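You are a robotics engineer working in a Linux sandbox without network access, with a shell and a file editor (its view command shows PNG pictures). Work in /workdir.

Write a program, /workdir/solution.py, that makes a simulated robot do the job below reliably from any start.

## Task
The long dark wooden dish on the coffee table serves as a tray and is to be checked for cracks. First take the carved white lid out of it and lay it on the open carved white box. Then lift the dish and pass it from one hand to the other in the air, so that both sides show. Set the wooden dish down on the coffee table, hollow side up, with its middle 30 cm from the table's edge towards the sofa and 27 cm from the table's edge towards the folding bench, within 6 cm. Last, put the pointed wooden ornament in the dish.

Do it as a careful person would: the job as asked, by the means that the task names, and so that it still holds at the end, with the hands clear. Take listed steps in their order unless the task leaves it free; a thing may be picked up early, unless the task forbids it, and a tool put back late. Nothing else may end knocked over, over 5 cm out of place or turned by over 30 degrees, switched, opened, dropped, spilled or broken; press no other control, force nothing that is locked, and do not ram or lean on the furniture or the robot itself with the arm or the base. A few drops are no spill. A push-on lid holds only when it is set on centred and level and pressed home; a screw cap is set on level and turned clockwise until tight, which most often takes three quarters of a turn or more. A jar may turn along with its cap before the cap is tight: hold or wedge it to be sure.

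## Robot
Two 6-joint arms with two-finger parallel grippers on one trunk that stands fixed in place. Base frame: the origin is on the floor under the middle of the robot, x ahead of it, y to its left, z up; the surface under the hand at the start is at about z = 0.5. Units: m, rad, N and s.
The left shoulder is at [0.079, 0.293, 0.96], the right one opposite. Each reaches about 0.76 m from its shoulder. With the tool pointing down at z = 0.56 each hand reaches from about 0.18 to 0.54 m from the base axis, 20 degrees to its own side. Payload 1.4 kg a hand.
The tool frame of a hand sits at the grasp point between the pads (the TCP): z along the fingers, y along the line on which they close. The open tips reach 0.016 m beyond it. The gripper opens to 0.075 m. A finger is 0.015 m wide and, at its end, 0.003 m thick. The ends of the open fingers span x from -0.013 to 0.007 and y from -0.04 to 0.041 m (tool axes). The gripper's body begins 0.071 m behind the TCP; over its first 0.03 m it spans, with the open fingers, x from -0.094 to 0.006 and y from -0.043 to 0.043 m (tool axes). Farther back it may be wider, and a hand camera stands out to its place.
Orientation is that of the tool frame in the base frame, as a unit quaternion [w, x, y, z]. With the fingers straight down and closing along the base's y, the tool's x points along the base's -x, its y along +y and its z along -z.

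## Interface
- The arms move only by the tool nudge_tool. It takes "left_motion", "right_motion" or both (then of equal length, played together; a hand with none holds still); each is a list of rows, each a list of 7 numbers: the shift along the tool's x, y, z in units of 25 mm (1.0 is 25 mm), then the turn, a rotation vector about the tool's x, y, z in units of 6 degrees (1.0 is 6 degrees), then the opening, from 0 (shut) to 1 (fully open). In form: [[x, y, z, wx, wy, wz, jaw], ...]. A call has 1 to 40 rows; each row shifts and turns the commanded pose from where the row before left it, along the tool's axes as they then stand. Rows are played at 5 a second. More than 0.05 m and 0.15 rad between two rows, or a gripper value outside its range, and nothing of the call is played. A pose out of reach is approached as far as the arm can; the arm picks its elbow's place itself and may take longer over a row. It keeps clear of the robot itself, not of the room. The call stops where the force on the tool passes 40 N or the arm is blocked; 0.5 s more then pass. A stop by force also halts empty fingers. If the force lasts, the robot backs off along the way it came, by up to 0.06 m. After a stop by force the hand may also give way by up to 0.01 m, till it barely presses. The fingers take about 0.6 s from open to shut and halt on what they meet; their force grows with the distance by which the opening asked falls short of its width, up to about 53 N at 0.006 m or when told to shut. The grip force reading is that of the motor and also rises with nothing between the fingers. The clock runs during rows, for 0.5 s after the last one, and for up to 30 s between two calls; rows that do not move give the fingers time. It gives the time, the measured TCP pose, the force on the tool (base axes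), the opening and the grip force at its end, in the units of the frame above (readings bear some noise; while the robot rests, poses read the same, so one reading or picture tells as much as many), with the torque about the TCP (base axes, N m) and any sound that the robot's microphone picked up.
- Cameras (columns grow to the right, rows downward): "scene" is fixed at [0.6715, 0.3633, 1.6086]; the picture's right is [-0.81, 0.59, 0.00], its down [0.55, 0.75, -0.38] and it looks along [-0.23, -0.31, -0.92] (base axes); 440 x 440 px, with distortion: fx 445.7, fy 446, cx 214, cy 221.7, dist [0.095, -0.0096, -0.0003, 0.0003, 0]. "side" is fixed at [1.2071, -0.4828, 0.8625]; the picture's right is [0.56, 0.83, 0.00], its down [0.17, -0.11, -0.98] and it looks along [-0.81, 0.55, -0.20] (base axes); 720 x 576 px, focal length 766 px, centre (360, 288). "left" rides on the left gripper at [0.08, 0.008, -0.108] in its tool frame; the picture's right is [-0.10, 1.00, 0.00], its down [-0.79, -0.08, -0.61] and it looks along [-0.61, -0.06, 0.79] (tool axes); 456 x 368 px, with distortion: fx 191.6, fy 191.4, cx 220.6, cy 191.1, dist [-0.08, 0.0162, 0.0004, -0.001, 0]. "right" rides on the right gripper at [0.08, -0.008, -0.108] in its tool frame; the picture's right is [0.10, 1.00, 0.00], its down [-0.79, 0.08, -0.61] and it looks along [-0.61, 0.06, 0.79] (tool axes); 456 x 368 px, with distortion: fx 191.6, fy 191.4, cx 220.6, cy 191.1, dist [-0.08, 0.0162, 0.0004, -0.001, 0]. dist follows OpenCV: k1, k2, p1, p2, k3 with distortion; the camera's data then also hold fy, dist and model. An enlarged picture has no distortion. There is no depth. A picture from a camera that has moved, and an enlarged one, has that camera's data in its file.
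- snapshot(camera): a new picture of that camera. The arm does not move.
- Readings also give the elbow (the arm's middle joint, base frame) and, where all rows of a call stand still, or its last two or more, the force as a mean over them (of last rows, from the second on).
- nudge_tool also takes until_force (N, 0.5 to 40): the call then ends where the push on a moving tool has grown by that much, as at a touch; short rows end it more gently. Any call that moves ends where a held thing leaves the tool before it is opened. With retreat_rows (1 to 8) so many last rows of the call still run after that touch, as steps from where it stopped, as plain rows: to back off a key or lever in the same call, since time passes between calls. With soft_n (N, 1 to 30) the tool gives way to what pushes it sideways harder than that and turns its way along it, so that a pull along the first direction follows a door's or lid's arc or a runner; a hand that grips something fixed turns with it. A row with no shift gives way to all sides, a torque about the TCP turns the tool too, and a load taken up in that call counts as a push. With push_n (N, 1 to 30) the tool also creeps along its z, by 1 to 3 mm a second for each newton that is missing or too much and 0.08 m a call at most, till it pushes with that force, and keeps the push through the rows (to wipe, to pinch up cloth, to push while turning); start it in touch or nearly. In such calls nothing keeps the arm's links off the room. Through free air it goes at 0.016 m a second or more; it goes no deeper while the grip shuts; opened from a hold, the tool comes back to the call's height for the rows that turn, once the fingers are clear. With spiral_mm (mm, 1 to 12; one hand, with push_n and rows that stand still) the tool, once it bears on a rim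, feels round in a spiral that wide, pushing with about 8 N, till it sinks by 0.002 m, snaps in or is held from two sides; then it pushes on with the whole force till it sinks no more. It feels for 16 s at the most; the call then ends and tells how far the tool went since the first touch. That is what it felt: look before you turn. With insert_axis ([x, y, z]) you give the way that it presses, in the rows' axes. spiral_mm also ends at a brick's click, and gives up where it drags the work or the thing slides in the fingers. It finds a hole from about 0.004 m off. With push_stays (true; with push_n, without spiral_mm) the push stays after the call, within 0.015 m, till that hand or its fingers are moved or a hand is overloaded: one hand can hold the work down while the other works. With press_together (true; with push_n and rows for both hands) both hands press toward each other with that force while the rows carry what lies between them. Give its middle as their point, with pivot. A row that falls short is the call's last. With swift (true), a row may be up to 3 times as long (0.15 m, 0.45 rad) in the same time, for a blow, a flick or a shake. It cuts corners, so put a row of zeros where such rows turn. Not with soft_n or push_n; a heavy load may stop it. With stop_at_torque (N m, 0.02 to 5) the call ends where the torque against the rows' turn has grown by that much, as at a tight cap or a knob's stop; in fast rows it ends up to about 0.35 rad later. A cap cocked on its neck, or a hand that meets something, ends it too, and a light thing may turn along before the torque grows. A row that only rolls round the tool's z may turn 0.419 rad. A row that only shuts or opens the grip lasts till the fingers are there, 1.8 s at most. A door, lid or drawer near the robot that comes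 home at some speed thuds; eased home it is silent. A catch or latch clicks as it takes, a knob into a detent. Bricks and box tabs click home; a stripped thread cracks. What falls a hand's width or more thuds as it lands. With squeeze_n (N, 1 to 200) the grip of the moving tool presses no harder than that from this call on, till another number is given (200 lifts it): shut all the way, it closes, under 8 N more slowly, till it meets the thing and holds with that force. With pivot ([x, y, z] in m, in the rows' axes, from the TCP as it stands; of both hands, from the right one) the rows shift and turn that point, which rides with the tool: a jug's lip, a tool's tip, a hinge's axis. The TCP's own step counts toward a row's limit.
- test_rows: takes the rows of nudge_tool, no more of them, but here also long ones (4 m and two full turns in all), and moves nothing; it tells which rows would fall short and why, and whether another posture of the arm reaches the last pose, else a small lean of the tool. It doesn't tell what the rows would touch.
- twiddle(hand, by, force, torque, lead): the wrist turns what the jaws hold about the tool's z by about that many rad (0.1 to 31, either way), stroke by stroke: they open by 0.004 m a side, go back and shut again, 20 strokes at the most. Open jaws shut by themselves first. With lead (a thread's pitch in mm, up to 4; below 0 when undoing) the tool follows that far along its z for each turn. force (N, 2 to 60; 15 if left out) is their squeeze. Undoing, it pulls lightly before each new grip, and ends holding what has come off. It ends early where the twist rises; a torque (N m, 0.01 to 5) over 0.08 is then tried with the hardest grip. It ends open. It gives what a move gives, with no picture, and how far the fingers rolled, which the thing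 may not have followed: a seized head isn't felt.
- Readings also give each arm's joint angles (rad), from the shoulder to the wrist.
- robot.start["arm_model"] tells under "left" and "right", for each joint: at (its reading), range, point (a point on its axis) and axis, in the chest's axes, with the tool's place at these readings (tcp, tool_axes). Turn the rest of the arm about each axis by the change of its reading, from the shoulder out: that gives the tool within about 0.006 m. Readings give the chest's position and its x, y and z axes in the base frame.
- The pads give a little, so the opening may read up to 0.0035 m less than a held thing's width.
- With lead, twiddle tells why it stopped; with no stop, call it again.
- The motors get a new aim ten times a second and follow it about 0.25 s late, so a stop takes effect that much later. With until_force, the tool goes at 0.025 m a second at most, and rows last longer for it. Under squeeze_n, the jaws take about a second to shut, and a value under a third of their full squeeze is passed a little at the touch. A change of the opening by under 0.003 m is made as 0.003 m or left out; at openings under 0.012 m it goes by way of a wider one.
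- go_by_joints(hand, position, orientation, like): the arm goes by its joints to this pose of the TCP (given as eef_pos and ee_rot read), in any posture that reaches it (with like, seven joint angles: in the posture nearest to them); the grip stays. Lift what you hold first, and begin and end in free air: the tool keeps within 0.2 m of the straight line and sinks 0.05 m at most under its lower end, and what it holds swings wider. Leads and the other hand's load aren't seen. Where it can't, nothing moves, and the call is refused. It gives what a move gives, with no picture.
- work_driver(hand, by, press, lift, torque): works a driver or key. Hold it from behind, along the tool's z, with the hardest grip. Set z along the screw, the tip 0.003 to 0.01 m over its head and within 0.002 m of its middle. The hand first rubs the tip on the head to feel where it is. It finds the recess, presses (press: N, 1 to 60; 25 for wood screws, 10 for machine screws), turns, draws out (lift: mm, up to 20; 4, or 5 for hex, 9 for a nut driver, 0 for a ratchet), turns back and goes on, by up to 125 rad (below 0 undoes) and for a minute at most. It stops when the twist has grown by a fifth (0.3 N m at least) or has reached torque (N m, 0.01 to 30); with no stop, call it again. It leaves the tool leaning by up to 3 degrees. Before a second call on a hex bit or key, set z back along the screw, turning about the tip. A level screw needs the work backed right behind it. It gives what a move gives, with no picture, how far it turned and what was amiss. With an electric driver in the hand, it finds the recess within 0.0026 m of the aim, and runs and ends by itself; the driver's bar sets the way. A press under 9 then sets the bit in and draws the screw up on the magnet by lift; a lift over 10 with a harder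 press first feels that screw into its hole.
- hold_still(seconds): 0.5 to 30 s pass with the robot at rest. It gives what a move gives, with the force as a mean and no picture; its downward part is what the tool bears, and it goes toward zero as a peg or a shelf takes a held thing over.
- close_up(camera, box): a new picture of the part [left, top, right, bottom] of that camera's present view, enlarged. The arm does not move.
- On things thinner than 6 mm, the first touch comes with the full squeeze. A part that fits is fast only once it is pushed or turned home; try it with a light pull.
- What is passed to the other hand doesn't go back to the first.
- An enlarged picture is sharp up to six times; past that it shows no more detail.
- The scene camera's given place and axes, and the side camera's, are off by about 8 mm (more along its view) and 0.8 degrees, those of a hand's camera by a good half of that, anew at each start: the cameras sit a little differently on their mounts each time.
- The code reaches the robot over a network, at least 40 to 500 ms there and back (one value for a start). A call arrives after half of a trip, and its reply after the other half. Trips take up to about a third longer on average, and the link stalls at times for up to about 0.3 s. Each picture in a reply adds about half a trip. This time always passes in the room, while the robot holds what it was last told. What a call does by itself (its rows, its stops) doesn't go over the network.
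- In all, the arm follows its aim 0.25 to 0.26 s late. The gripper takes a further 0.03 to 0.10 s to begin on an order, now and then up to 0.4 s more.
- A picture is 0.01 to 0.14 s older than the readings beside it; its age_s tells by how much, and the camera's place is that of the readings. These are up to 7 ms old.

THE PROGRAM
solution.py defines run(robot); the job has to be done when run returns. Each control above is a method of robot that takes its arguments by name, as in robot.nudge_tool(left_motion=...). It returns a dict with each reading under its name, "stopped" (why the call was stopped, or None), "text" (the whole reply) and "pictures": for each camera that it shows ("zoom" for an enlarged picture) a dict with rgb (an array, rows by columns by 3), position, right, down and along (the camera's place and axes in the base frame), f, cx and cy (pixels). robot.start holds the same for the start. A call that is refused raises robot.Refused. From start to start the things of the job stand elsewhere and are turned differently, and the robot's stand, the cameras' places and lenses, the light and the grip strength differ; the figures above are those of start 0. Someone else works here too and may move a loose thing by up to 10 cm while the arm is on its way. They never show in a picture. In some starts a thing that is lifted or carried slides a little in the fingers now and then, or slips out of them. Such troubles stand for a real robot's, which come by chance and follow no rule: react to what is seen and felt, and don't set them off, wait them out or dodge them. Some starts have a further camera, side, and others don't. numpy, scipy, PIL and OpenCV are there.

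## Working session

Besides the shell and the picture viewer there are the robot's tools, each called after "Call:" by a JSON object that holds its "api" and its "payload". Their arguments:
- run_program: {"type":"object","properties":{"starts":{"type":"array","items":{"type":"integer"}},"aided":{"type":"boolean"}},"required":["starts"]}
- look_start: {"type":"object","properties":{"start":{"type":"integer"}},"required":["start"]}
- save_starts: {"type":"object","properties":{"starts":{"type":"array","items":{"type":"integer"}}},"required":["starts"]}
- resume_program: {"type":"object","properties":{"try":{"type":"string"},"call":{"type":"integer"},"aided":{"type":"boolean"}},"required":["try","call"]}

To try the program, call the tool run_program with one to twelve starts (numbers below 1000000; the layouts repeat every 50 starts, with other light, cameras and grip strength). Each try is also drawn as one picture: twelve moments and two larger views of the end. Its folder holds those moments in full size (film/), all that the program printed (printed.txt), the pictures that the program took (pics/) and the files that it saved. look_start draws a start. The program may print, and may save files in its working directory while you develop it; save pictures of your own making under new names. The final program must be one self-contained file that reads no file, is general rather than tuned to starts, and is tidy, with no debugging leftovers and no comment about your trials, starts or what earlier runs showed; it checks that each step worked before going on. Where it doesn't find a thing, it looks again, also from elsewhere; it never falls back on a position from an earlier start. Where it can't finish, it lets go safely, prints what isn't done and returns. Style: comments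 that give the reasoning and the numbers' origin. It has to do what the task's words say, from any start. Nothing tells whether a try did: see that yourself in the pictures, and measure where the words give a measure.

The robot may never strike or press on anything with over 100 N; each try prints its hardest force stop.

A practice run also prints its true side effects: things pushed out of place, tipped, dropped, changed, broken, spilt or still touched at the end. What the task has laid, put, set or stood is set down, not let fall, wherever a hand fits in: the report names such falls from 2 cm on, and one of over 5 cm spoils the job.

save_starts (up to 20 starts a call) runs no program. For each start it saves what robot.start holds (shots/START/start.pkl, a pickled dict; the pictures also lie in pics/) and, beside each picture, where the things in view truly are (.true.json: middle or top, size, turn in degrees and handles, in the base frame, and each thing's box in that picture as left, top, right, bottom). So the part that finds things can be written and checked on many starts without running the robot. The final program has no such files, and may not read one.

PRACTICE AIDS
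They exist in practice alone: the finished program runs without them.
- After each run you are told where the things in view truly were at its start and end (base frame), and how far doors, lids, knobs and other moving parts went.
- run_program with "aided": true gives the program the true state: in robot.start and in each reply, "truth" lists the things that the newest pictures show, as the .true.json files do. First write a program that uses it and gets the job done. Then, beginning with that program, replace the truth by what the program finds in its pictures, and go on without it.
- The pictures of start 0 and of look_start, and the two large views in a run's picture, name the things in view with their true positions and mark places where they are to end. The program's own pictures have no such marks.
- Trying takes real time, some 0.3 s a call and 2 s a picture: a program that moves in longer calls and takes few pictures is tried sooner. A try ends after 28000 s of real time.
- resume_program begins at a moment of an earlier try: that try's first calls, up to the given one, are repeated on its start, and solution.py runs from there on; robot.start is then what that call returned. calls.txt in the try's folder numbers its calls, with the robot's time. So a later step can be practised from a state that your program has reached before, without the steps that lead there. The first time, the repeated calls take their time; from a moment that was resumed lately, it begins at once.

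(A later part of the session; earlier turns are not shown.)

```bash
cd /workdir; cat src/p1_geometry.py src/p2_shapes.py
```

```text
from contextlib import suppress
from functools import lru_cache
from itertools import product

import cv2
import numpy as np
from scipy.ndimage import gaussian_filter1d, map_coordinates
from scipy.spatial import cKDTree
from scipy.spatial.transform import Rotation

# --------------------------------------------------------------------------------------
# Geometry. Poses are 4 x 4 matrices; lengths in m, angles in degrees unless said.
# --------------------------------------------------------------------------------------

X, Y, Z = np.eye(3)
DOWN = np.diag([-1.0, 1.0, -1.0])  # fingers straight down, closing along the base's y


def unit(v):
    v = np.asarray(v, float)
    return v / np.maximum(np.linalg.norm(v, axis=-1, keepdims=True), 1e-12)


def from_rotvec(v):
    return cv2.Rodrigues(np.asarray(v, float))[0]


def to_rotvec(R):
    return Rotation.from_matrix(R).as_rotvec()


def turn(axis, degrees):
    return from_rotvec(unit(axis) * np.radians(degrees))


def pose(p=(0, 0, 0), R=None):
    T = np.eye(4)
    T[:3, 3] = p
    if R is not None:
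        T[:3, :3] = R
    return T


def inv(T):
    return pose(-T[:3, :3].T @ T[:3, 3], T[:3, :3].T)


def apply(T, points):
    return np.asarray(points, float) @ T[:3, :3].T + T[:3, 3]


def shifted(T, by):
    return pose(by) @ T


def raised(T, by):
    return shifted(T, by * Z)


def backed(T, by):
    """A tool pose drawn back along its fingers."""
    return T @ pose((0, 0, -by))


def about(point, R):
    """The motion that turns by R about a point."""
    return pose(point - R @ point, R)


def between(A, B, share):
    """The pose a share of the way from A to B, going straight and turning evenly."""
    swing = to_rotvec(A[:3, :3].T @ B[:3, :3])
    return pose(A[:3, 3] + share * (B[:3, 3] - A[:3, 3]), A[:3, :3] @ from_rotvec(share * swing))


def apart(A, B):
    """Distance and angle between two poses."""
    angle = np.linalg.norm(to_rotvec(A[:3, :3].T @ B[:3, :3]))
    return np.linalg.norm(A[:3, 3] - B[:3, 3]), np.degrees(angle)


def axes_from(z, y):
    """The rotation with this z axis whose y axis is nearest to the given one."""
    z = unit(z)
    x = unit(np.cross(y, z))
    return np.column_stack([x, np.cross(z, x), z])


def heading(T):
    return np.degrees(np.arctan2(T[1, 0], T[0, 0]))


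def lean(T):
    """Angle between a pose's z axis and the vertical."""
    return np.degrees(np.arccos(np.clip(T[2, 2], -1, 1)))


def on_table(x, y, z, yaw=0.0):
    return pose((x, y, z), turn(Z, yaw))


# --------------------------------------------------------------------------------------
# Shapes. All dimensions were measured in enlarged pictures from several sides. Each
# shape's frame has its origin in the middle of its foot, z up and x along its length.
# --------------------------------------------------------------------------------------

def whiteness(rgb):
    """The carved stone is the only thing on the table that gives back much blue."""
    return np.log(rgb[..., 2] + 12)


def greyness(rgb):
    """Grey fingers against brown carpet or wood, however they are lit."""
    return np.log((rgb[..., 2] + 10) / (rgb[..., 0] + 10))


def darkness(rgb):
    """The dish lacks the brown of table, carpet and sofa; a white gleam on it counts half."""
    return -np.log(np.maximum(rgb[..., 0] - 0.5 * rgb[..., 2], 0) + 10)


def hue_and_paleness(rgb):
    """Worked out in linear light, where a white gleam adds to all colours alike and so
    leaves the hue as it is. The table's hue is about 0.07, the ornament's 0.14."""
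    red, green, blue = np.moveaxis((cv2.GaussianBlur(rgb, (0, 0), 0.8) / 255) ** 2.2, -1, 0)
    hue = (green - 0.17 * red - 0.83 * blue) / (np.maximum(red - blue, 0) + 0.25 * red + 0.004)
    return np.clip(hue, 0, 0.3), np.minimum(blue / (red + 0.002), 0.6)


def woodiness(rgb):
    """The table top is a redder and deeper brown than the carpet."""
    hue, paleness = hue_and_paleness(rgb)
    return -hue - 0.5 * paleness


def yellowness(rgb):
    """The ornament's wood is yellower than the table and deeper in colour than the carpet."""
    hue, paleness = hue_and_paleness(rgb)
    coloured = np.clip((0.5 - paleness) / 0.15, 0, 1)  # the hue of a grey is only noise
    return hue * coloured - 0.5 * np.clip(paleness - 0.13, 0, 0.3)


def lightness(rgb):
    return np.log(rgb[..., 1] + 12)


class Shape:
    """A mesh with points along its edges. `feature` is a picture quantity that is higher on
    the thing than around it, typically by `step`. If that is faint, a step of lightness
    counts as well, up or down, by the factor `shading`."""

    def __init__(self, lofts, spacing, feature=None, step=0.0, shading=0.0):
        self.feature, self.step, self.shading, self.spacing = feature, step, shading, spacing
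        self.corners, self.faces, self._edges = np.zeros((0, 3)), [], []
        for rings in lofts:
            self._add_loft(np.asarray(rings, float))
        self.middle = (self.corners.min(axis=0) + self.corners.max(axis=0)) / 2
        self.radius = np.linalg.norm(self.corners - self.middle, axis=1).max()
        self._spread_points()

    def _add_loft(self, rings):
        """A closed body through rings with equally many corners."""
        index = len(self.corners) + np.arange(rings[..., 0].size).reshape(rings.shape[:2])
        self.corners = np.vstack([self.corners, rings.reshape(-1, 3)])
        faces = [index[0, ::-1], index[-1]]
        for a, b in zip(index, index[1:]):
            faces += list(np.column_stack([a, np.roll(a, -1), np.roll(b, -1), b]))
        self.faces += faces
        beside = {}
        for face in faces:
            ring = self.corners[face]
            normal = unit(np.cross(ring, np.roll(ring, -1, axis=0)).sum(axis=0))
            for ends in zip(face, np.roll(face, -1)):
                beside.setdefault(tuple(sorted(ends)), []).append(normal)
        self._edges += [(*self.corners[list(ends)], *normals, np.zeros(3))
                        for ends, normals in beside.items()]

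    def marked(self, polygons):
        """Add lines on an upward face that are darker on their left: openings, if anticlockwise."""
        for ring in polygons:
            self._edges += [(a, b, Z, Z, unit(np.cross(Z, b - a)))
                            for a, b in zip(ring, np.roll(ring, -1, axis=0))]
        self._spread_points()
        return self

    def _spread_points(self):
        rows = []
        for a, b, *rest in self._edges:
            n = max(1, round(np.linalg.norm(b - a) / self.spacing))
            rows += [(a + (b - a) * (k + 0.5) / n, unit(b - a), *rest) for k in range(n)]
        self.points, self.tangents, self.face_a, self.face_b, self.falls = np.swapaxes(rows, 0, 1)


def rectangle(half_x, half_y, z, x=0.0):
    return np.array([(x + a * half_x, b * half_y, z) for a, b in ((1, 1), (-1, 1), (-1, -1), (1, -1))])


def block(half_x, half_y, low, high, x=0.0):
    return [rectangle(half_x, half_y, low, x), rectangle(half_x, half_y, high, x)]


def diamonds(near, widest, far, half, first):
    one = np.array([(near, 0, 0), (widest, -half, 0), (far, 0, 0), (widest, half, 0)])
    return [apply(on_table(0, 0, LID_HIGH, first + 45 * k), one) for k in range(8)]


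LID_HALF, LID_HIGH, LID_PLUG = 0.034, 0.007, 0.002  # a plate with a shallow plug under it
LID_IN_DISH = 0.033  # height of the plate's underside over the table
LID = Shape([block(LID_HALF, LID_HALF, 0, LID_HIGH)], 0.004, whiteness, 0.35).marked(
    diamonds(0.0045, 0.013, 0.021, 0.0038, 0) + diamonds(0.0205, 0.026, 0.031, 0.0038, 22.5))

BOX_HALF, BOX_HIGH = 0.0335, 0.025
BOX_FOOT = 0.029  # it stands on a stack of coasters this high
# Its 4 mm rim catches the light, so it is brighter than the walls on either side.
BOX = Shape([block(BOX_HALF, BOX_HALF, 0, BOX_HIGH)], 0.004, whiteness, 0.3).marked(
    [rectangle(0.0295, 0.0295, BOX_HIGH), rectangle(BOX_HALF, BOX_HALF, BOX_HIGH)[::-1]])

DISH_HALF, DISH_WALL, DISH_HOLLOW = 0.2165, 0.005, 0.012


def dish_half_width(x):
    return 0.062 - 0.035 * np.abs(x / DISH_HALF) ** 2.5


def dish_surface(x, y):
    """Height of the hollow side: the rim rises to both ends, each section is a parabola."""
    rim = 0.0364 + 0.057 * np.abs(x / DISH_HALF) ** 1.77
    return rim - DISH_HOLLOW * (1 - (y / dish_half_width(x)) ** 2)


def dish_section(x):
    y = dish_half_width(x) * np.linspace(-1, 1, 7)
    top = np.column_stack([np.full(7, x), y, dish_surface(x, y)])
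    return np.vstack([top, top[::-1] * (1, 0.98, 1) - DISH_WALL * Z])


DISH = Shape([[dish_section(x) for x in np.linspace(-DISH_HALF, DISH_HALF, 25)]]
             + [block(0.006, 0.037, 0, 0.022, x) for x in (-0.05, 0.05)], 0.008, darkness, 0.4)

ORNAMENT_HALF = 0.015  # half its thickness, along y
ORNAMENT_PROFILE = [(-0.036, 0), (0.029, 0), (0.0325, 0.0385), (0.0357, 0.0626), (0.036, 0.0865),
                    (0.0256, 0.1135), (0.012, 0.133), (0.0024, 0.142), (-0.0058, 0.1335),
                    (-0.0086, 0.115), (-0.015, 0.104), (-0.026, 0.0895), (-0.0252, 0.0616),
                    (-0.0272, 0.0376)]
ORNAMENT = Shape([[[(x, y, z) for x, z in ORNAMENT_PROFILE]
                   for y in (-ORNAMENT_HALF, ORNAMENT_HALF)]], 0.004, yellowness, 0.035, 4.0)
MIRRORED = about(0.006 * X, turn(Z, 180))  # so turned, its belly and point fill the same room


def oval(half_x, half_y, z, n):
    return [(half_x * np.cos(a), half_y * np.sin(a), z) for a in np.arange(n) * 2 * np.pi / n]


CANDLE_RADIUS, CANDLE_HIGH = 0.05, 0.143
CANDLE = Shape([[oval(r, r, z, 20) for r, z in ((0.045, 0.005), (0.047, 0.075), (0.04, 0.14))]],
               0.008, whiteness, 0.4)

TABLE_Z = 0.5
TABLE_HALF = (0.30, 0.47)  # an ellipse, its long axis across the robot's front
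TABLE = Shape([[oval(*TABLE_HALF, z, 90) for z in (-0.018, -0.01)]], 0.02, woodiness, 0.05)

JAW = 0.075  # the full opening
# A finger's sections in the tool's frame: z, back and front x, then inner and outer y
# counted from the pad. It is a triangular plate with a rib on its outside.
FINGER = np.array([
    (0.016, -0.0012, 0.006, 0.0, 0.0025),
    (0.010, -0.0083, 0.006, 0.0, 0.0033),
    (0.000, -0.0166, 0.006, 0.0, 0.0053),
    (-0.012, -0.0262, 0.006, 0.0005, 0.0074),
    (-0.030, -0.0413, 0.006, 0.0012, 0.0155),
    (-0.050, -0.058, 0.006, 0.002, 0.025)])


def finger_lofts(gap, sections=FINGER):
    return [[[(x, side * (gap / 2 + y), z) for x, y in
              ((back, inner), (front, inner), (front, outer), (back, inner + 0.001))]
             for z, back, front, inner, outer in sections] for side in (-1, 1)]


def gripper_shape(gap):
    """All of a hand that its own camera sees."""
    return Shape(finger_lofts(gap) + [block(0.052, gap / 2 + 0.032, -0.1, -0.048, -0.044)], 1.0)


@lru_cache(maxsize=None)
def hand_points(gap):
    """Points over a hand: fingers, their bases, the body, its barrel, and the camera."""
    barrel = [np.add(oval(0.03, 0.03, z, 8), (-0.044, 0, 0)) for z in (-0.195, -0.08)]
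    shape = Shape(finger_lofts(gap) + [block(0.05, gap / 2 + 0.032, -0.06, -0.046, -0.041),
                                       block(0.05, 0.043, -0.101, -0.06, -0.044), barrel,
                                       block(0.012, 0.021, -0.128, -0.105, 0.084)], 0.03)
    return np.vstack([shape.corners, shape.points])
```

```bash
cd /workdir; cat src/p4_linkage.py src/p5_arm.py
```

```text
# --------------------------------------------------------------------------------------
# The arms: joint angles for a pose, and the room that a hand takes.
# --------------------------------------------------------------------------------------

TRUNK = (0.172, 0.2, 0.88)  # the corner of the block that the arms refuse to enter, found with test_rows
# Balls (x, y, z, radius) round the last bend and the wrist motor, then, in the tool's frame,
# round the camera, the barrel's end and the hand's body.
BULK = np.array([(0, 0, 0, 0.045), (0, 0, 0, 0.04), (0.084, 0, -0.117, 0.025),
                 (-0.044, 0, -0.19, 0.035), (-0.044, 0, -0.07, 0.07)])


class Linkage:
    """An arm turns about the vertical, bends three times in that plane, then swings and
    rolls the hand. That has a closed solution; the lengths come from the robot's model."""

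    def __init__(self, model, chest):
        self.used = [k for k, (low, high) in enumerate(model["range"]) if high > low]
        at, self.limits, points, axes = (np.array(model[key], float)[self.used]
                                         for key in ("at", "range", "point", "axis"))
        self.at, self.points, self.axes = at, points + chest, unit(axes)
        self.tool = pose(np.add(model["tcp"], chest),
                         Rotation.from_matrix(np.transpose(model["tool_axes"])).as_matrix())
        self.base, shoulder, elbow, knuckle, swing, roll = self.points
        wrist = roll + self.axes[5] * ((swing - roll) @ self.axes[5])
        self.wrist = apply(inv(self.tool), wrist)
        self.shoulder = np.linalg.norm((shoulder - self.base)[:2]), shoulder[2]
        self.lengths = np.linalg.norm(np.diff([shoulder, elbow, knuckle, wrist], axis=0), axis=1)
        across = np.cross(Z, unit((wrist - self.base) * (1, 1, 0)))
        z = self.tool[:3, 2]
        self.signs = np.sign(np.sum(self.axes * [Z, across, across, across, np.cross(z, across), z], axis=1))
        self.zero = 0.0
        self.zero = at - self.solve(self.tool)[0]

    def solve(self, T):
        """Joint angles (rad), the places of elbow, last bend and wrist motor, and how
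        much further (m) the arm could stretch; below 0 the pose is out of reach."""
        upper, fore, link = self.lengths
        x, y, z = T[:3, :3].T
        wrist = apply(T, self.wrist)
        azimuth = np.arctan2(wrist[1] - self.base[1], wrist[0] - self.base[0])
        out = np.array([np.cos(azimuth), np.sin(azimuth), 0])
        across = np.array([-out[1], out[0], 0])
        pitch = np.arctan2(z @ out, z[2]) % (2 * np.pi)
        knuckle = wrist - link * (np.sin(pitch) * out + np.cos(pitch) * Z)
        shoulder = np.r_[(self.base + self.shoulder[0] * out)[:2], self.shoulder[1]]
        span = knuckle - shoulder
        reach = np.linalg.norm(span)
        bend = np.arccos(np.clip((reach ** 2 - upper ** 2 - fore ** 2) / (2 * upper * fore), -1, 1))
        lift = (np.arctan2(span @ out, span[2]) % (2 * np.pi)
                - np.arctan2(fore * np.sin(bend), upper + fore * np.cos(bend)))
        elbow = shoulder + upper * (np.sin(lift) * out + np.cos(lift) * Z)
        swing_axis = np.sin(pitch) * Z - np.cos(pitch) * out
        angles = np.array([azimuth, lift, bend, pitch - lift - bend, np.arcsin(np.clip(z @ across, -1, 1)),
                           np.arctan2(swing_axis @ y, -swing_axis @ x)])
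        places = np.array([elbow, knuckle, wrist + 0.045 * swing_axis])
        return self.zero + self.signs * angles, places, upper + fore - reach

    def forward(self, angles):
        T = np.eye(4)
        for point, axis, angle in zip(self.points, self.axes, angles - self.at):
            T = T @ about(point, from_rotvec(axis * angle))
        return T @ self.tool

    def ease(self, T):
        """How far a pose is from the arm's limits and the trunk, in rad; 0.1 m count as 1 rad.
        In the last 12 mm of its stretch the arm jerks and its force reading runs wild."""
        angles, places, spare = self.solve(T)
        beyond = np.maximum(np.abs(np.vstack([places[1:], apply(T, BULK[2:, :3])])) - TRUNK, 0)
        room = np.min(np.sqrt(np.sum(beyond ** 2, axis=1)) - BULK[:, 3])
        return min(*(angles - self.limits[:, 0]), *(self.limits[:, 1] - angles), 10 * min(spare - 0.012, room))


class Setback(Exception):
    """A step did not work out. The hands let go safely and the table is looked at anew."""


class Link:
    """The robot, with its newest readings."""

    def __init__(self, robot):
        self.robot, self.readings = robot, robot.start

    def nudge(self, hand, rows):
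        try:
            self.readings = self.robot.nudge_tool(**{f"{hand}_motion": rows})
        except self.robot.Refused as refusal:
            raise Setback(f"a move was refused: {refusal}") from refusal
        # A row that falls short is no stop, but any rows after it are not played.
        short = len(rows) > 1 and "out of reach" in self.readings["text"]
        return self.readings["stopped"] or (short and "out of reach")

    def picture(self, camera, box=None):
        if box is None:
            return View.of(self.robot.snapshot(camera=camera)["pictures"][camera])
        reply = self.robot.close_up(camera=camera, box=box)
        return View.of(reply["pictures"]["zoom"])


# A joint comes to rest this far (rad) short of its aim, whichever way it last went:
# half the dead band seen in the joint readings when a move is reversed.
FRICTION = np.array([4, 15, 10, 8, 7, 6]) / 1000
BRISK, STEADY, GENTLE = 0.03, 0.018, 0.005  # mean step of a row, m; 1 m goes with 3 rad


class Arm:
    """One arm. `read` is the tool's pose by the motors, `pose` the best belief of where it
    truly is among the things on the table."""

    def __init__(self, link, name):
        self.link, self.name = link, name
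        start = link.robot.start
        self.linkage = Linkage(start["arm_model"][name], np.array(start["chest position"]))
        self.aim, self.opening = self.read, 1.0
        self.offset, self.skew = np.zeros(3), np.eye(3)
        self.load = None
        self.lens = View.of(start["pictures"][name])
        self.mount = inv(self.read) @ self.lens.camera

    def reading(self, key):
        return self.link.readings[f"{self.name}_{key}"]

    @property
    def read(self):
        w, x, y, z = self.reading("ee_rot")
        return pose(self.reading("eef_pos"), Rotation.from_quat([x, y, z, w]).as_matrix())

    @property
    def pose(self):
        return shifted(self.read @ pose(R=self.skew), self.offset)

    @property
    def gap(self):
        return self.reading("finger_gap")

    def as_read(self, T):
        return shifted(T @ pose(R=self.skew.T), -self.offset)

    def is_at(self, T):
        """Take note that the tool is truly at T."""
        read = self.read
        self.offset, self.skew = T[:3, 3] - read[:3, 3], read[:3, :3].T @ T[:3, :3]

    def forget(self, offset):
        """Start afresh from an offset: the arm's own error changes with its posture."""
        self.offset, self.skew = offset, np.eye(3)

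    def angles(self, T):
        return self.linkage.solve(self.as_read(T))[0]

    def ease(self, T):
        return self.linkage.ease(self.as_read(T))

    def way(self, A, B, shares, straight):
        """Poses from A to B, in a straight line or with all joints turning evenly."""
        if straight:
            return [between(A, B, share) for share in shares]
        a, b = self.angles(A), self.angles(B)
        return [shifted(self.linkage.forward(a + share * (b - a)) @ pose(R=self.skew), self.offset)
                for share in shares]

    def move(self, goal, step=STEADY, straight=True, boldness=1.0):
        """Go to a pose, easing in and out, with each joint's aim leading by its friction.
        Any trailing beyond the friction comes from a load, and the aim keeps that too."""
        distance, angle = apart(self.pose, goal)
        count = int(np.ceil(max(distance, np.radians(angle) / 3) / step)) + 1
        shares = np.linspace(0, 1, count + 1)[1:]
        rest = self.angles(self.pose)
        lead = np.clip(self.linkage.solve(self.aim)[0] - rest, -FRICTION, FRICTION)
        aims = [self.linkage.forward(rest + lead)]
        for T in self.way(self.pose, goal, shares ** 2 * (3 - 2 * shares), straight):
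            ahead = self.angles(T) - rest
            way = np.sign(ahead) * (np.abs(ahead) > FRICTION / 6)  # less is within its scatter
            lead = np.where(way, way * np.maximum(way * lead, boldness * FRICTION), lead)
            rest = rest + ahead * np.abs(way)
            aims.append(self.linkage.forward(rest + lead))
        self._play(aims)

    def _play(self, aims):
        rows = []
        for A, B in zip(aims, aims[1:]):
            distance, angle = apart(A, B)
            parts = int(max(distance / 0.048, angle / 8.3)) + 1  # a row: 0.05 m, 8.6 degrees
            for k in range(parts):
                change = inv(between(A, B, k / parts)) @ between(A, B, (k + 1) / parts)
                rows.append([*(change[:3, 3] / 0.025).tolist(),
                             *(np.degrees(to_rotvec(change[:3, :3])) / 6).tolist(), self.opening])
        for first in range(0, len(rows), 40):
            stopped = self.link.nudge(self.name, rows[first:first + 40])
            if stopped:
                self.aim = self.read
                raise Setback(f"the {self.name} arm was stopped: {stopped}")
        self.aim = aims[-1]

    def settle(self, goal):
        """Go to a pose nearby. The joints stick and slip, so a move lands within about
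        2 mm, 1 mm across the fingers; one that lands worse is corrected."""
        self.move(goal, GENTLE, boldness=0.9)
        for _ in range(5):
            miss = np.abs(apply(inv(goal), self.pose[:3, 3]))
            say("   settle", (apply(inv(goal), self.pose[:3, 3]) * 1000).round(1))  #DBG
            if np.all(miss < (0.002, 0.0012, 0.002)):
                break
            if miss.max() > 0.009:
                raise Setback(f"something holds the {self.name} hand back")
            self.move(goal, GENTLE, boldness=0.6)

    def relieve(self, shift):
        """Take back the way by which the aim has been pushed into a support."""
        aim = self.aim
        self._play([aim, shifted(aim, shift)])
        self.aim = aim

    def grip(self, gap):
        self.opening = float(np.clip(gap / JAW, 0, 1))
        self._play([self.aim, self.aim])

    def body(self, T, gap):
        """Points on the hand and arm with the tool at T, and the radius around each."""
        elbow, knuckle, motor = self.linkage.solve(self.as_read(T))[1] + self.offset
        links = np.vstack([np.linspace(elbow, knuckle, 6), motor])
        hand = apply(T, hand_points(round(gap, 3)))
        return np.vstack([hand, links]), np.r_[np.zeros(len(hand)), np.full(6, 0.045), 0.04]

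    def look(self, point=None, half=0.0):
        """A view from the hand without its own fingers, enlarged to `half` m round a point."""
        camera = self.pose @ self.mount
        box = None if point is None else frame_on(View(self.lens.rgb, camera, self.lens.K), point, half)
        view = self.link.picture(self.name, box).placed(camera)
        view.hide(gripper_shape(self.gap), self.pose, int(view.K[0, 0] / 70))
        return view

    def find_camera(self):
        """The camera sits some mm off its stated place. Its view of the open fingers over
        the plain floor tells where it is from them, which is all that a grasp needs."""
        view = View(self.lens.rgb, self.mount, self.lens.K)
        view = self.link.picture(self.name, frame_on(view, np.zeros(3), 0.065)).placed(self.mount)
        view.hide(Shape([block(0.052, 0.1, -0.1, -0.05, -0.044)], 1.0), np.eye(4))
        fingers = Shape(finger_lofts(self.gap), 0.002, greyness, 0.2)
        poses = distinct(sweep(view, fingers, [np.eye(4)], 32, 0.002, level=False), 3, (0.002, 8))
        found = best_fit(view, fingers, poses, (0.004,) * 3 + (0.45,) * 3,
                         pivot=view.eye, prior=np.eye(4), spans=(8, 6, 4, 3))
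        say(self.name, "fingers", six(found.T), f"{found.share:.2f}")  #DBG
        show(view, fingers, found.T, "fingers")  #DBG
        if found.share > 0.4:
            self.mount = inv(found.T) @ self.mount
```

```bash
cd /workdir; cat src/p6_room.py src/p7_hands.py
```

```text
# --------------------------------------------------------------------------------------
# What is on the table, as the fixed camera sees it.
# --------------------------------------------------------------------------------------

def outside_block(own, half_x, half_y, high):
    beyond = np.abs(own - (0, 0, high / 2)) - (half_x, half_y, high / 2)
    return np.linalg.norm(np.maximum(beyond, 0), axis=1) + np.minimum(beyond.max(axis=1), 0)


def onto_dish(own):
    """The points of the dish's hollow side that lie nearest under or over these."""
    x = np.clip(own[:, 0], -DISH_HALF, DISH_HALF)
    y = np.clip(own[:, 1], -dish_half_width(x), dish_half_width(x))
    return np.column_stack([x, y, dish_surface(x, y)])


def outside_dish(own):
    return np.minimum(np.linalg.norm(own - onto_dish(own) + Z * DISH_WALL / 2, axis=1) - DISH_WALL / 2,
                      outside_block(own, 0.056, 0.037, 0.02))


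def outside_candle(own):
    radius = np.interp(own[:, 2], (0.085, 0.105), (CANDLE_RADIUS, 0.041))  # the jar has a neck
    return np.maximum(np.hypot(own[:, 0], own[:, 1]) - radius, own[:, 2] - CANDLE_HIGH)


# How far points, given in a thing's frame, are from it.
OUTSIDE = {
    "candle": outside_candle,
    "box": lambda own: np.minimum(outside_block(own + BOX_FOOT * Z, 0.053, 0.053, 0.047),
                                  outside_block(own, BOX_HALF, BOX_HALF, BOX_HIGH + LID_HIGH)),
    "dish": outside_dish,
    "ornament": lambda own: outside_block(own, 0.036, ORNAMENT_HALF, 0.142),
}


SHAPES = {"candle": CANDLE, "dish": DISH, "lid": LID, "box": BOX, "ornament": ORNAMENT}
# The ornament on a level floor, its middle over the origin: upright, or on either face.
ORNAMENT_RESTS = [np.eye(4)] + [pose((0, 0.065 * side, ORNAMENT_HALF), turn(X, 90 * side)) for side in (1, -1)]


def levelled(T, z):
    return on_table(T[0, 3], T[1, 3], z, heading(T))


def at_level(T, eye, z):
    """A pose set level at a height, where the line of sight from `eye` meets it."""
    ray = T[:3, 3] - eye
    return levelled(shifted(T, ray * (z - T[2, 3]) / ray[2]), z)


def level_distance(A, B):
    return np.linalg.norm(A[:2, 3] - B[:2, 3])


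def over_dish(own, margin=0.0):
    """Which points, given in the dish's frame, lie within its outline."""
    x, y = np.abs(own[:, :2]).T
    return (x < DISH_HALF + margin) & (y < dish_half_width(x) + margin)


class FixedCamera:
    """The camera over the table. The table's top is level and its height is known, which
    corrects the camera's stated place in all but a shift along the table."""

    def __init__(self, link):
        self.link, self.whole, self.correction = link, None, np.eye(4)

    def find_table(self):
        self.whole = self.link.picture("scene")
        found = find_table(self.whole)
        say("table", six(found.T), f"{found.share:.2f}")  #DBG
        if found.share < 0.3:
            raise Setback("the table is not found")
        table = levelled(found.T, TABLE_Z)
        self.correction = table @ inv(found.T)
        self.whole = self.whole.placed(self.correction @ self.whole.camera)
        return table

    def look(self, point=None, half=0.0):
        view = self.link.picture("scene", None if point is None else frame_on(self.whole, point, half))
        return view.placed(self.correction @ view.camera)


class Room:
    """The poses of the things. They count in the fixed camera's frame, which is up to
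    25 mm off the robot's; each arm learns its own offset from what its camera sees."""

    def __init__(self):
        self.table, self.things = None, {}

    def clearance(self, points, radii=0.0, skip=()):
        gaps = [OUTSIDE[name](apply(inv(T), points)) for name, T in self.things.items()
                if name in OUTSIDE and name not in skip]
        if "table" not in skip:
            gaps.append(points[:, 2] - TABLE_Z)
        return np.min(np.min(gaps, axis=0) - radii)

    def search(self, look, names):
        """Find these things anew in the views that `look` gives, and return the missing
        ones. Those keep their last pose, as something to stay clear of."""
        whole, missing = look(), []
        for name in names:
            T = getattr(self, f"_find_{name}")(look, whole)
            if T is None:
                missing.append(name)
            else:
                self.things[name] = T
        say_room(self, missing)  #DBG
        return missing

    def _sightings(self, look, whole, name, height, step, full, pixel, enough):
        """Where a level thing shows, with the enlarged view that it shows in. Its last
        place is tried first, then the likely ones in the whole view."""
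        shape, level = SHAPES[name], on_table(0, 0, TABLE_Z + height)

        def guesses():
            if name in self.things:
                yield levelled(self.things[name], min(self.things[name][2, 3], TABLE_Z + 0.055))
            yield from candidates(whole, self.table, shape, level, step, full, pixel)

        for T in guesses():
            view = look(apply(T, shape.middle), shape.radius + 0.04)
            found = settle_on(view, shape, spun(T, step, full), 0.015, pixel / 2, STANDING)
            say(" ", name, six(found.T), f"{found.share:.2f}")  #DBG
            if found.share > enough:
                yield found.T, view

    def _find_candle(self, look, whole):
        poses = candidates(whole, self.table, CANDLE, on_table(0, 0, TABLE_Z), 90, 90, 0.004, 4)
        found = best_fit(whole, CANDLE, poses, STANDING, spans=(3, 2, 2))
        say("  candle", six(found.T), f"{found.share:.2f}")  #DBG
        return levelled(found.T, TABLE_Z) if found.share > 0.3 else None

    def _find_dish(self, look, whole):
        for T, view in self._sightings(look, whole, "dish", 0.0, 5, 180, 0.005, 0.45):
            return at_level(T, view.eye, TABLE_Z)

    def _find_lid(self, look, whole):
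        """It may lie aslant, so a rough match is put on its support and then fitted afresh."""
        for seen, view in self._sightings(look, whole, "lid", LID_IN_DISH, 10, 90, 0.0025, 0.22):
            T = at_level(seen, view.eye, TABLE_Z + BOX_FOOT + BOX_HIGH + LID_PLUG)
            if "box" not in self.things or level_distance(T, self.things["box"]) > BOX_HALF:
                T = at_level(seen, view.eye, TABLE_Z + LID_IN_DISH)
                T = raised(self._rested(LID, T, view.eye), LID_PLUG)
            poses = [T @ pose(R=turn(Z, angle)) for angle in range(-40, 50, 10)]
            found = settle_on(view, LID, poses, 0.01, 0.001, (0.01, 0.01, 0.001, 3, 3, 10))
            if found.share < 0.6:
                poses = [T @ pose(R=tilt @ turn(Z, angle)) for tilt in tilts(20) for angle in range(-40, 50, 10)]
                found = settle_on(view, LID, poses, 0.01, 0.001, (0.01, 0.01, 0.001, 8, 8, 10), keep=8)
                T = found.T
            say("  lid again", six(found.T), f"{found.share:.2f}")  #DBG
            if found.share > 0.55:
                return pose(found.T[:3, 3], T[:3, :3] @ turn(Z, heading(inv(T) @ found.T)))

    def _find_box(self, look, whole):
        box, lid = self.things.get("box"), self.things.get("lid")
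        if box is not None and lid is not None and level_distance(lid, box) < 2 * BOX_HALF:
            return box  # the lid hides it
        for T, view in self._sightings(look, whole, "box", BOX_FOOT, 10, 90, 0.0025, 0.55):
            if lid is None or level_distance(T, lid) > 2 * BOX_HALF:
                return at_level(T, view.eye, TABLE_Z + BOX_FOOT)

    def _find_ornament(self, look, whole):
        """The first yellow spot where its outline fits and has its colour within."""
        usual = np.median(seen_on(whole, TABLE, self.table, yellowness))
        for spot in yellow_spots(whole, self.table, usual):
            if "candle" in self.things and level_distance(pose(spot), self.things["candle"]) < 0.07:
                continue  # its wax is yellow too
            view, fits = look(spot, 0.13), []
            for rest in ORNAMENT_RESTS:
                poses = [on_table(*spot[:2], TABLE_Z + 0.01, yaw) @ rest for yaw in range(0, 360, 10)]
                T = settle_on(view, ORNAMENT, poses, 0.07, 0.0015, STANDING, keep=8).T @ inv(rest)
                T = self._rested(ORNAMENT, levelled(T, T[2, 3]) @ rest, view.eye)
                loose = 0.5 if lean(T @ inv(rest)) < 0.5 else 5  # in the dish it may lean
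                fits.append(best_fit(view, ORNAMENT, [T, T @ MIRRORED], (0.01, 0.01, 0.002, loose, loose, 10),
                                     pivot=apply(T, ORNAMENT.middle)))
            found = max(fits, key=lambda f: f.share)
            yellow = seen_on(view, ORNAMENT, found.T, yellowness) > usual + 0.025
            say("  ornament", six(found.T), np.array([f.share for f in fits]).round(2), round(yellow.sum() / (yellow.size + 1), 2))  #DBG
            show(view, ORNAMENT, found.T, "findornament")  #DBG
            if found.share > 0.45 and yellow.sum() > 0.25 * yellow.size and within_table(self.table, found.T[:3, 3]):
                return found.T

    def _rested(self, shape, T, eye):
        """A level pose, moved along the line of sight and tilted onto the dish or table."""
        heights = apply(T, shape.corners)[:, 2]
        feet = shape.corners[heights < heights.min() + 0.003]
        ray = apply(T, shape.middle) - eye
        for _ in range(3):
            points, floor = apply(T, feet), np.full(len(feet), TABLE_Z)
            if "dish" in self.things:
                own = apply(inv(self.things["dish"]), points)
                if over_dish(own.mean(axis=0, keepdims=True))[0]:
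                    floor += onto_dish(own)[:, 2]
            centre = points.mean(axis=0)
            basis = np.column_stack([(points - centre)[:, :2], np.ones(len(feet))])
            plane = np.linalg.lstsq(basis, floor - points[:, 2], rcond=None)[0]
            rise = plane[2] + np.max(floor - points[:, 2] - basis @ plane)
            slope = np.clip((plane[1], -plane[0], 0), -0.4, 0.4)
            T = shifted(about(centre, from_rotvec(slope)) @ T, ray * rise / ray[2])
        return T


# --------------------------------------------------------------------------------------
# Moving about, looking, taking and setting down with the hands.
# --------------------------------------------------------------------------------------

FINGERTIP = np.array([0.0024, 0, 0.016])  # the middle of the fingers' ends, in the tool's frame
PAD = np.array([-0.005, 0, -0.002])  # the middle of the pads' last 35 mm
EMPTY = 0.002  # fingers that shut closer than this hold nothing
# The share of its outline that must meet edges in a hand's picture. Much of the dish's
# lies against shadow; a match on clutter gets about half of this.
ENOUGH = {"lid": 0.6, "box": 0.5, "dish": 0.3, "ornament": 0.5}


class Load:
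    """A thing in the fingers: its pose in the tool's frame, the gap that frees it, and
    where it can be set down if the step has to be given up."""

    def __init__(self, name, held, gap=JAW, home=None):
        self.name, self.shape, self.held, self.gap, self.home = name, SHAPES[name], held, gap, home

    def tool_for(self, T):
        return T @ inv(self.held)


def best_of(plans, complaint):
    """Of plans that begin with their score, the rest of the best one."""
    score, *plan = max(plans, key=lambda plan: plan[0], default=(-1,))
    if score < 0:
        raise Setback(complaint)
    say("plan score", round(score, 2))  #DBG
    return plan


class Hands:
    """Both arms, and moves that keep them clear of the things on the table."""

    def __init__(self, robot):
        self.link = Link(robot)
        self.room, self.camera = Room(), FixedCamera(self.link)
        self.arms = self.right, self.left = Arm(self.link, "right"), Arm(self.link, "left")
        self.offset = np.zeros(3)  # the part of the arms' offsets that is the fixed camera's

    def comfort(self, arm, poses, gap=JAW, skip=(), load=None):
        """How well the worst of some poses suits: 1 is ample, that is 0.4 rad from the
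        limits and 20 mm from things, and below 0 won't do."""
        least = min(1.0, *((arm.ease(T) - 0.03) / 0.37 for T in poses))
        for T in poses:
            if least > 0:
                least = min(least, self.clearance(arm, T, gap, skip, load) / 0.02)
        return least

    def clearance(self, arm, T, gap, skip=(), load=None):
        least = self.room.clearance(*arm.body(T, gap), skip)
        if load:
            least = min(least, self.room.clearance(apply(T @ load.held, load.shape.corners), 0.0, skip))
        return least

    @staticmethod
    def separation(one, another):
        """The gap between two bodies, each given as points and their radii."""
        distances, nearest = cKDTree(one[0]).query(another[0])
        return np.min(distances - one[1][nearest] - another[1])

    def travel(self, arm, goal):
        """Go up, across and down, no higher than it takes to pass 40 mm from everything.
        A load is carried slowly and, if the joints allow, without tilting on the way."""
        other, routes = self.right if arm is self.left else self.left, []
        beside = other.body(other.pose, other.gap)
        heights = sorted(product((0, 0.04, 0.08, 0.13, 0.19, 0.26), repeat=2), key=sum)
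        # Under a load the joints' aims run 0.1 rad ahead of them, and so meet the limits sooner.
        ample = min(0.22, arm.ease(arm.pose), arm.ease(goal)) - 0.02 if arm.load else -1
        for straight, (up, down) in product((True, False) if arm.load else (False,), heights):
            a, b = raised(arm.pose, up), raised(goal, down)
            way = arm.way(a, b, np.linspace(0, 1, 17), straight)
            ease = min(arm.ease(T) for T in way[0 if up else 1:])
            if ease > min(0.05, arm.ease(arm.pose)):
                room = min(self.clearance(arm, T, arm.gap, load=arm.load) for T in way)
                room = min(room, *(self.separation(beside, arm.body(T, arm.gap)) for T in way[::2]))
                room = room if ease > ample else min(room, 0.01 + ease / 10)
                routes.append((room - 0.01, straight, up, down, a, b))
                if room > 0.04:
                    break
        straight, up, down, a, b = best_of(routes, f"the {arm.name} arm has no free way")
        say(arm.name, "travel", straight, up, down)  #DBG
        if up:
            arm.move(a)
        arm.move(b, STEADY if arm.load else BRISK, straight)
        if down:
            arm.move(goal)

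    def parking(self, arm):
        """Beside the table, where the arm hides nothing from the fixed camera."""
        side = 1 if arm is self.left else -1
        goal = pose((0.2, 0.55 * side, 0.88), turn(Z, 60 * side) @ turn(Y, 20) @ DOWN)
        return shifted(goal @ pose(R=arm.skew), arm.offset)

    def parked(self, arm):
        return apart(arm.pose, self.parking(arm))[0] < 0.03

    def park(self, arm):
        if not self.parked(arm):
            self.travel(arm, self.parking(arm))

    def survey(self):
        """Find all things with the fixed camera. What it misses, a hand's camera looks for
        from above the table's one half and then the other."""
        for arm in self.arms:
            self.park(arm)
            arm.forget(self.offset)
        if self.room.table is None:
            for arm in self.arms:
                arm.find_camera()
            self.room.table = self.camera.find_table()
        missing = self.room.search(self.camera.look, list(SHAPES))
        for arm, side in ((self.left, 1), (self.right, -1)):
            if missing:
                over = apply(self.room.table, (-0.12, 0.2 * side, 0.35))
                self.travel(arm, pose(over, turn(Y, -8) @ DOWN))  # the table shows beside the fingers
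                found, = self.sight(arm, TABLE, [self.room.table], 0.05, 3)
                if found.share > 0.3:
                    arm.is_at(self.room.table @ inv(found.T) @ arm.pose)
                missing = self.room.search(arm.look, missing)
                self.park(arm)
                arm.forget(self.offset)
        if missing:
            raise Setback("not found: " + ", ".join(missing))

    def sight(self, arm, shape, guesses, reach, slack):
        """Fit a shape in a hand's picture, within `reach` m and `slack` degrees of each guess."""
        middle, fits = apply(guesses[0], shape.middle), []
        view = arm.look(middle, shape.radius + reach)
        if arm.load:
            view.hide(arm.load.shape, arm.pose @ arm.load.held, 4)
        towards = unit(middle - view.eye)
        for guess in guesses:
            poses = [shifted(about(middle, turn(Z, angle)) @ guess, towards * depth)
                     for angle in (-slack, 0, slack) for depth in np.linspace(-0.6, 0.6, 5) * reach]
            fits.append(settle_on(view, shape, poses, reach, max(0.0009, shape.radius / 100),
                                  (reach / 3,) * 3 + (slack / 2,) * 3, keep=20, level=False,
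                                  prior=guess, pivot=arm.pose[:3, 3]))
            found = fits[-1]  #DBG
            say(arm.name, "sees", name_of(shape), six(found.T @ inv(guess))[3:], ((found.T - guess)[:3, 3] * 1000).round(1), f"{found.share:.2f}")  #DBG
            if found.share >= max(f.share for f in fits): show(view, shape, found.T, name_of(shape), guess)  #DBG
        return fits

    def register(self, arm, name, reach, slack, or_turned=None, aslant=False):
        """Correct the arm's belief so that a thing which it sees is where it is known to be.
        If that takes more than `reach` m, it is the thing that has been moved. If it may lie
        `aslant`, any turn that is seen counts as its own. Returns whether the thing fits
        clearly better when turned as `or_turned` tells."""
        guesses = [self.room.things[name]]
        guesses += [] if or_turned is None else [guesses[0] @ or_turned]
        fits = self.sight(arm, SHAPES[name], guesses, reach, slack)
        turned = int(fits[-1].share > fits[0].share + 0.06)
        found, known = fits[turned], guesses[turned]
        known = pose(known[:3, 3], found.T[:3, :3]) if aslant else known
        truly = known @ inv(found.T) @ arm.pose
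        if found.share < ENOUGH[name] or level_distance(truly, arm.pose) > reach:
            raise Setback(f"the {name} is not seen where it was")
        self.room.things[name] = known
        arm.is_at(truly)
        say("   offset", (arm.offset * 1000).round(1), "skew", six(pose(R=arm.skew))[3:])  #DBG
        return turned

    def take(self, arm, name, grip, gaps):
        """Shut the fingers, and see by their gap that they hold the thing."""
        before = arm.opening * JAW
        arm.grip(0)
        say("gap", arm.gap, arm.reading("grip_force"))  #DBG
        if not gaps[0] < arm.gap < gaps[1]:
            arm.grip(before)
            raise Setback(f"the {arm.name} hand missed the {name}")
        arm.load = Load(name, inv(grip), before, self.room.things.pop(name))

    def check_load(self, arm):
        """See how the load lies now. It may have slid, or swivelled between the pads."""
        shape, held = arm.load.shape, arm.load.held
        if arm.gap < EMPTY:
            raise Setback(f"the {arm.load.name} has slipped out")
        guess, pad = arm.pose @ held, apply(arm.pose, PAD)
        if shape is DISH:  # the hand's own camera sees it edge on
            view = self.camera.look(apply(guess, shape.middle), shape.radius + 0.05)
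            poses = [about(pad, turn(Z, angle)) @ guess for angle in range(-24, 25, 3)]
            found = settle_on(view, shape, poses, 0.035, 0.0025, (0.02, 0.02, 0.004, 1.5, 1.5, 15),
                              keep=6, prior=guess, pivot=pad)
        else:
            view = arm.look(apply(guess, shape.middle), shape.radius + 0.01)
            poses = [arm.pose @ about(PAD, turn(Y, angle)) @ held for angle in range(-16, 17, 4)]
            found = settle_on(view, shape, poses, 0.012, 0.0009, (0.004,) * 3 + (3,) * 3,
                              keep=10, level=False, prior=guess, pivot=pad)
        say(arm.name, "holds", six(pose(-PAD) @ inv(arm.pose) @ found.T @ inv(held) @ pose(PAD)), f"{found.share:.2f}", arm.gap)  #DBG
        show(view, shape, found.T, "held" + arm.load.name, arm.pose @ held)  #DBG
        if found.share > 0.3:
            arm.load.held = inv(arm.pose) @ found.T

    def carry_to(self, arm, T):
        """Bring the load to a pose; the second go makes up for what it slid and sagged."""
        self.travel(arm, arm.load.tool_for(T))
        self.check_load(arm)
        if arm.ease(arm.load.tool_for(T)) > 0.03:
            arm.move(arm.load.tool_for(T))

    def lower(self, arm, most, short):
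        """Sink in 5 mm steps till the hand has fallen `short` m behind its aim: the load
        then rests. The arm is so soft that 10 mm mean only some 4 N; its force reading,
        with 5 N of friction in it, could not tell that."""
        start, behind = arm.pose, 0.0
        while behind < short:
            before = arm.pose[2, 3]
            if start[2, 3] - before > most or arm.gap < EMPTY:
                raise Setback(f"the {arm.load.name} does not come to rest")
            arm.move(raised(start, before - start[2, 3] - 0.005), GENTLE, boldness=0.8)
            behind = max(0.0, behind + 0.004 - (before - arm.pose[2, 3]))
            say("   lower", round(arm.pose[2, 3], 4), round(behind, 4), arm.reading("wrist_force"))  #DBG
        arm.relieve(behind * Z)

    def release(self, arm, gap=None):
        """Open by a little first, so that the thing settles while the pads still guide it."""
        load, arm.load = arm.load, None
        self.room.things[load.name] = arm.pose @ load.held
        arm.grip(arm.gap + 0.005)
        arm.grip(gap or load.gap)

    def back_off(self, arm):
        """Draw the fingers out along their length, as far as the joints allow up to 70 mm."""
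        least = min(0.03, arm.ease(arm.pose))
        for by in (0.07, 0.05, 0.03):
            if arm.ease(backed(arm.pose, by)) > least:
                return arm.move(backed(arm.pose, by), GENTLE)

    def free_hands(self):
        """After a setback: empty hands withdraw, and a load goes back to a safe place."""
        for arm in self.arms:
            if arm.load:
                arm.grip(0)
                arm.load = arm.load if arm.gap > EMPTY else None
        for arm in sorted(self.arms, key=lambda arm: arm.load is not None):
            if arm.load:
                self.room.things.pop(arm.load.name, None)  # offered to the other hand, it counts among them
                self.carry_to(arm, raised(arm.load.home, 0.045))
                self.lower(arm, 0.09, 0.008)
                self.release(arm)
            if not self.parked(arm):
                self.back_off(arm)
                self.park(arm)

    def let_go(self):
        """The last resort: what is still held is lowered straight down till it rests."""
        for arm in self.arms:
            with suppress(Setback):
                if arm.load:
                    self.lower(arm, 0.4, 0.008)
                    self.release(arm)
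                    self.back_off(arm)
```

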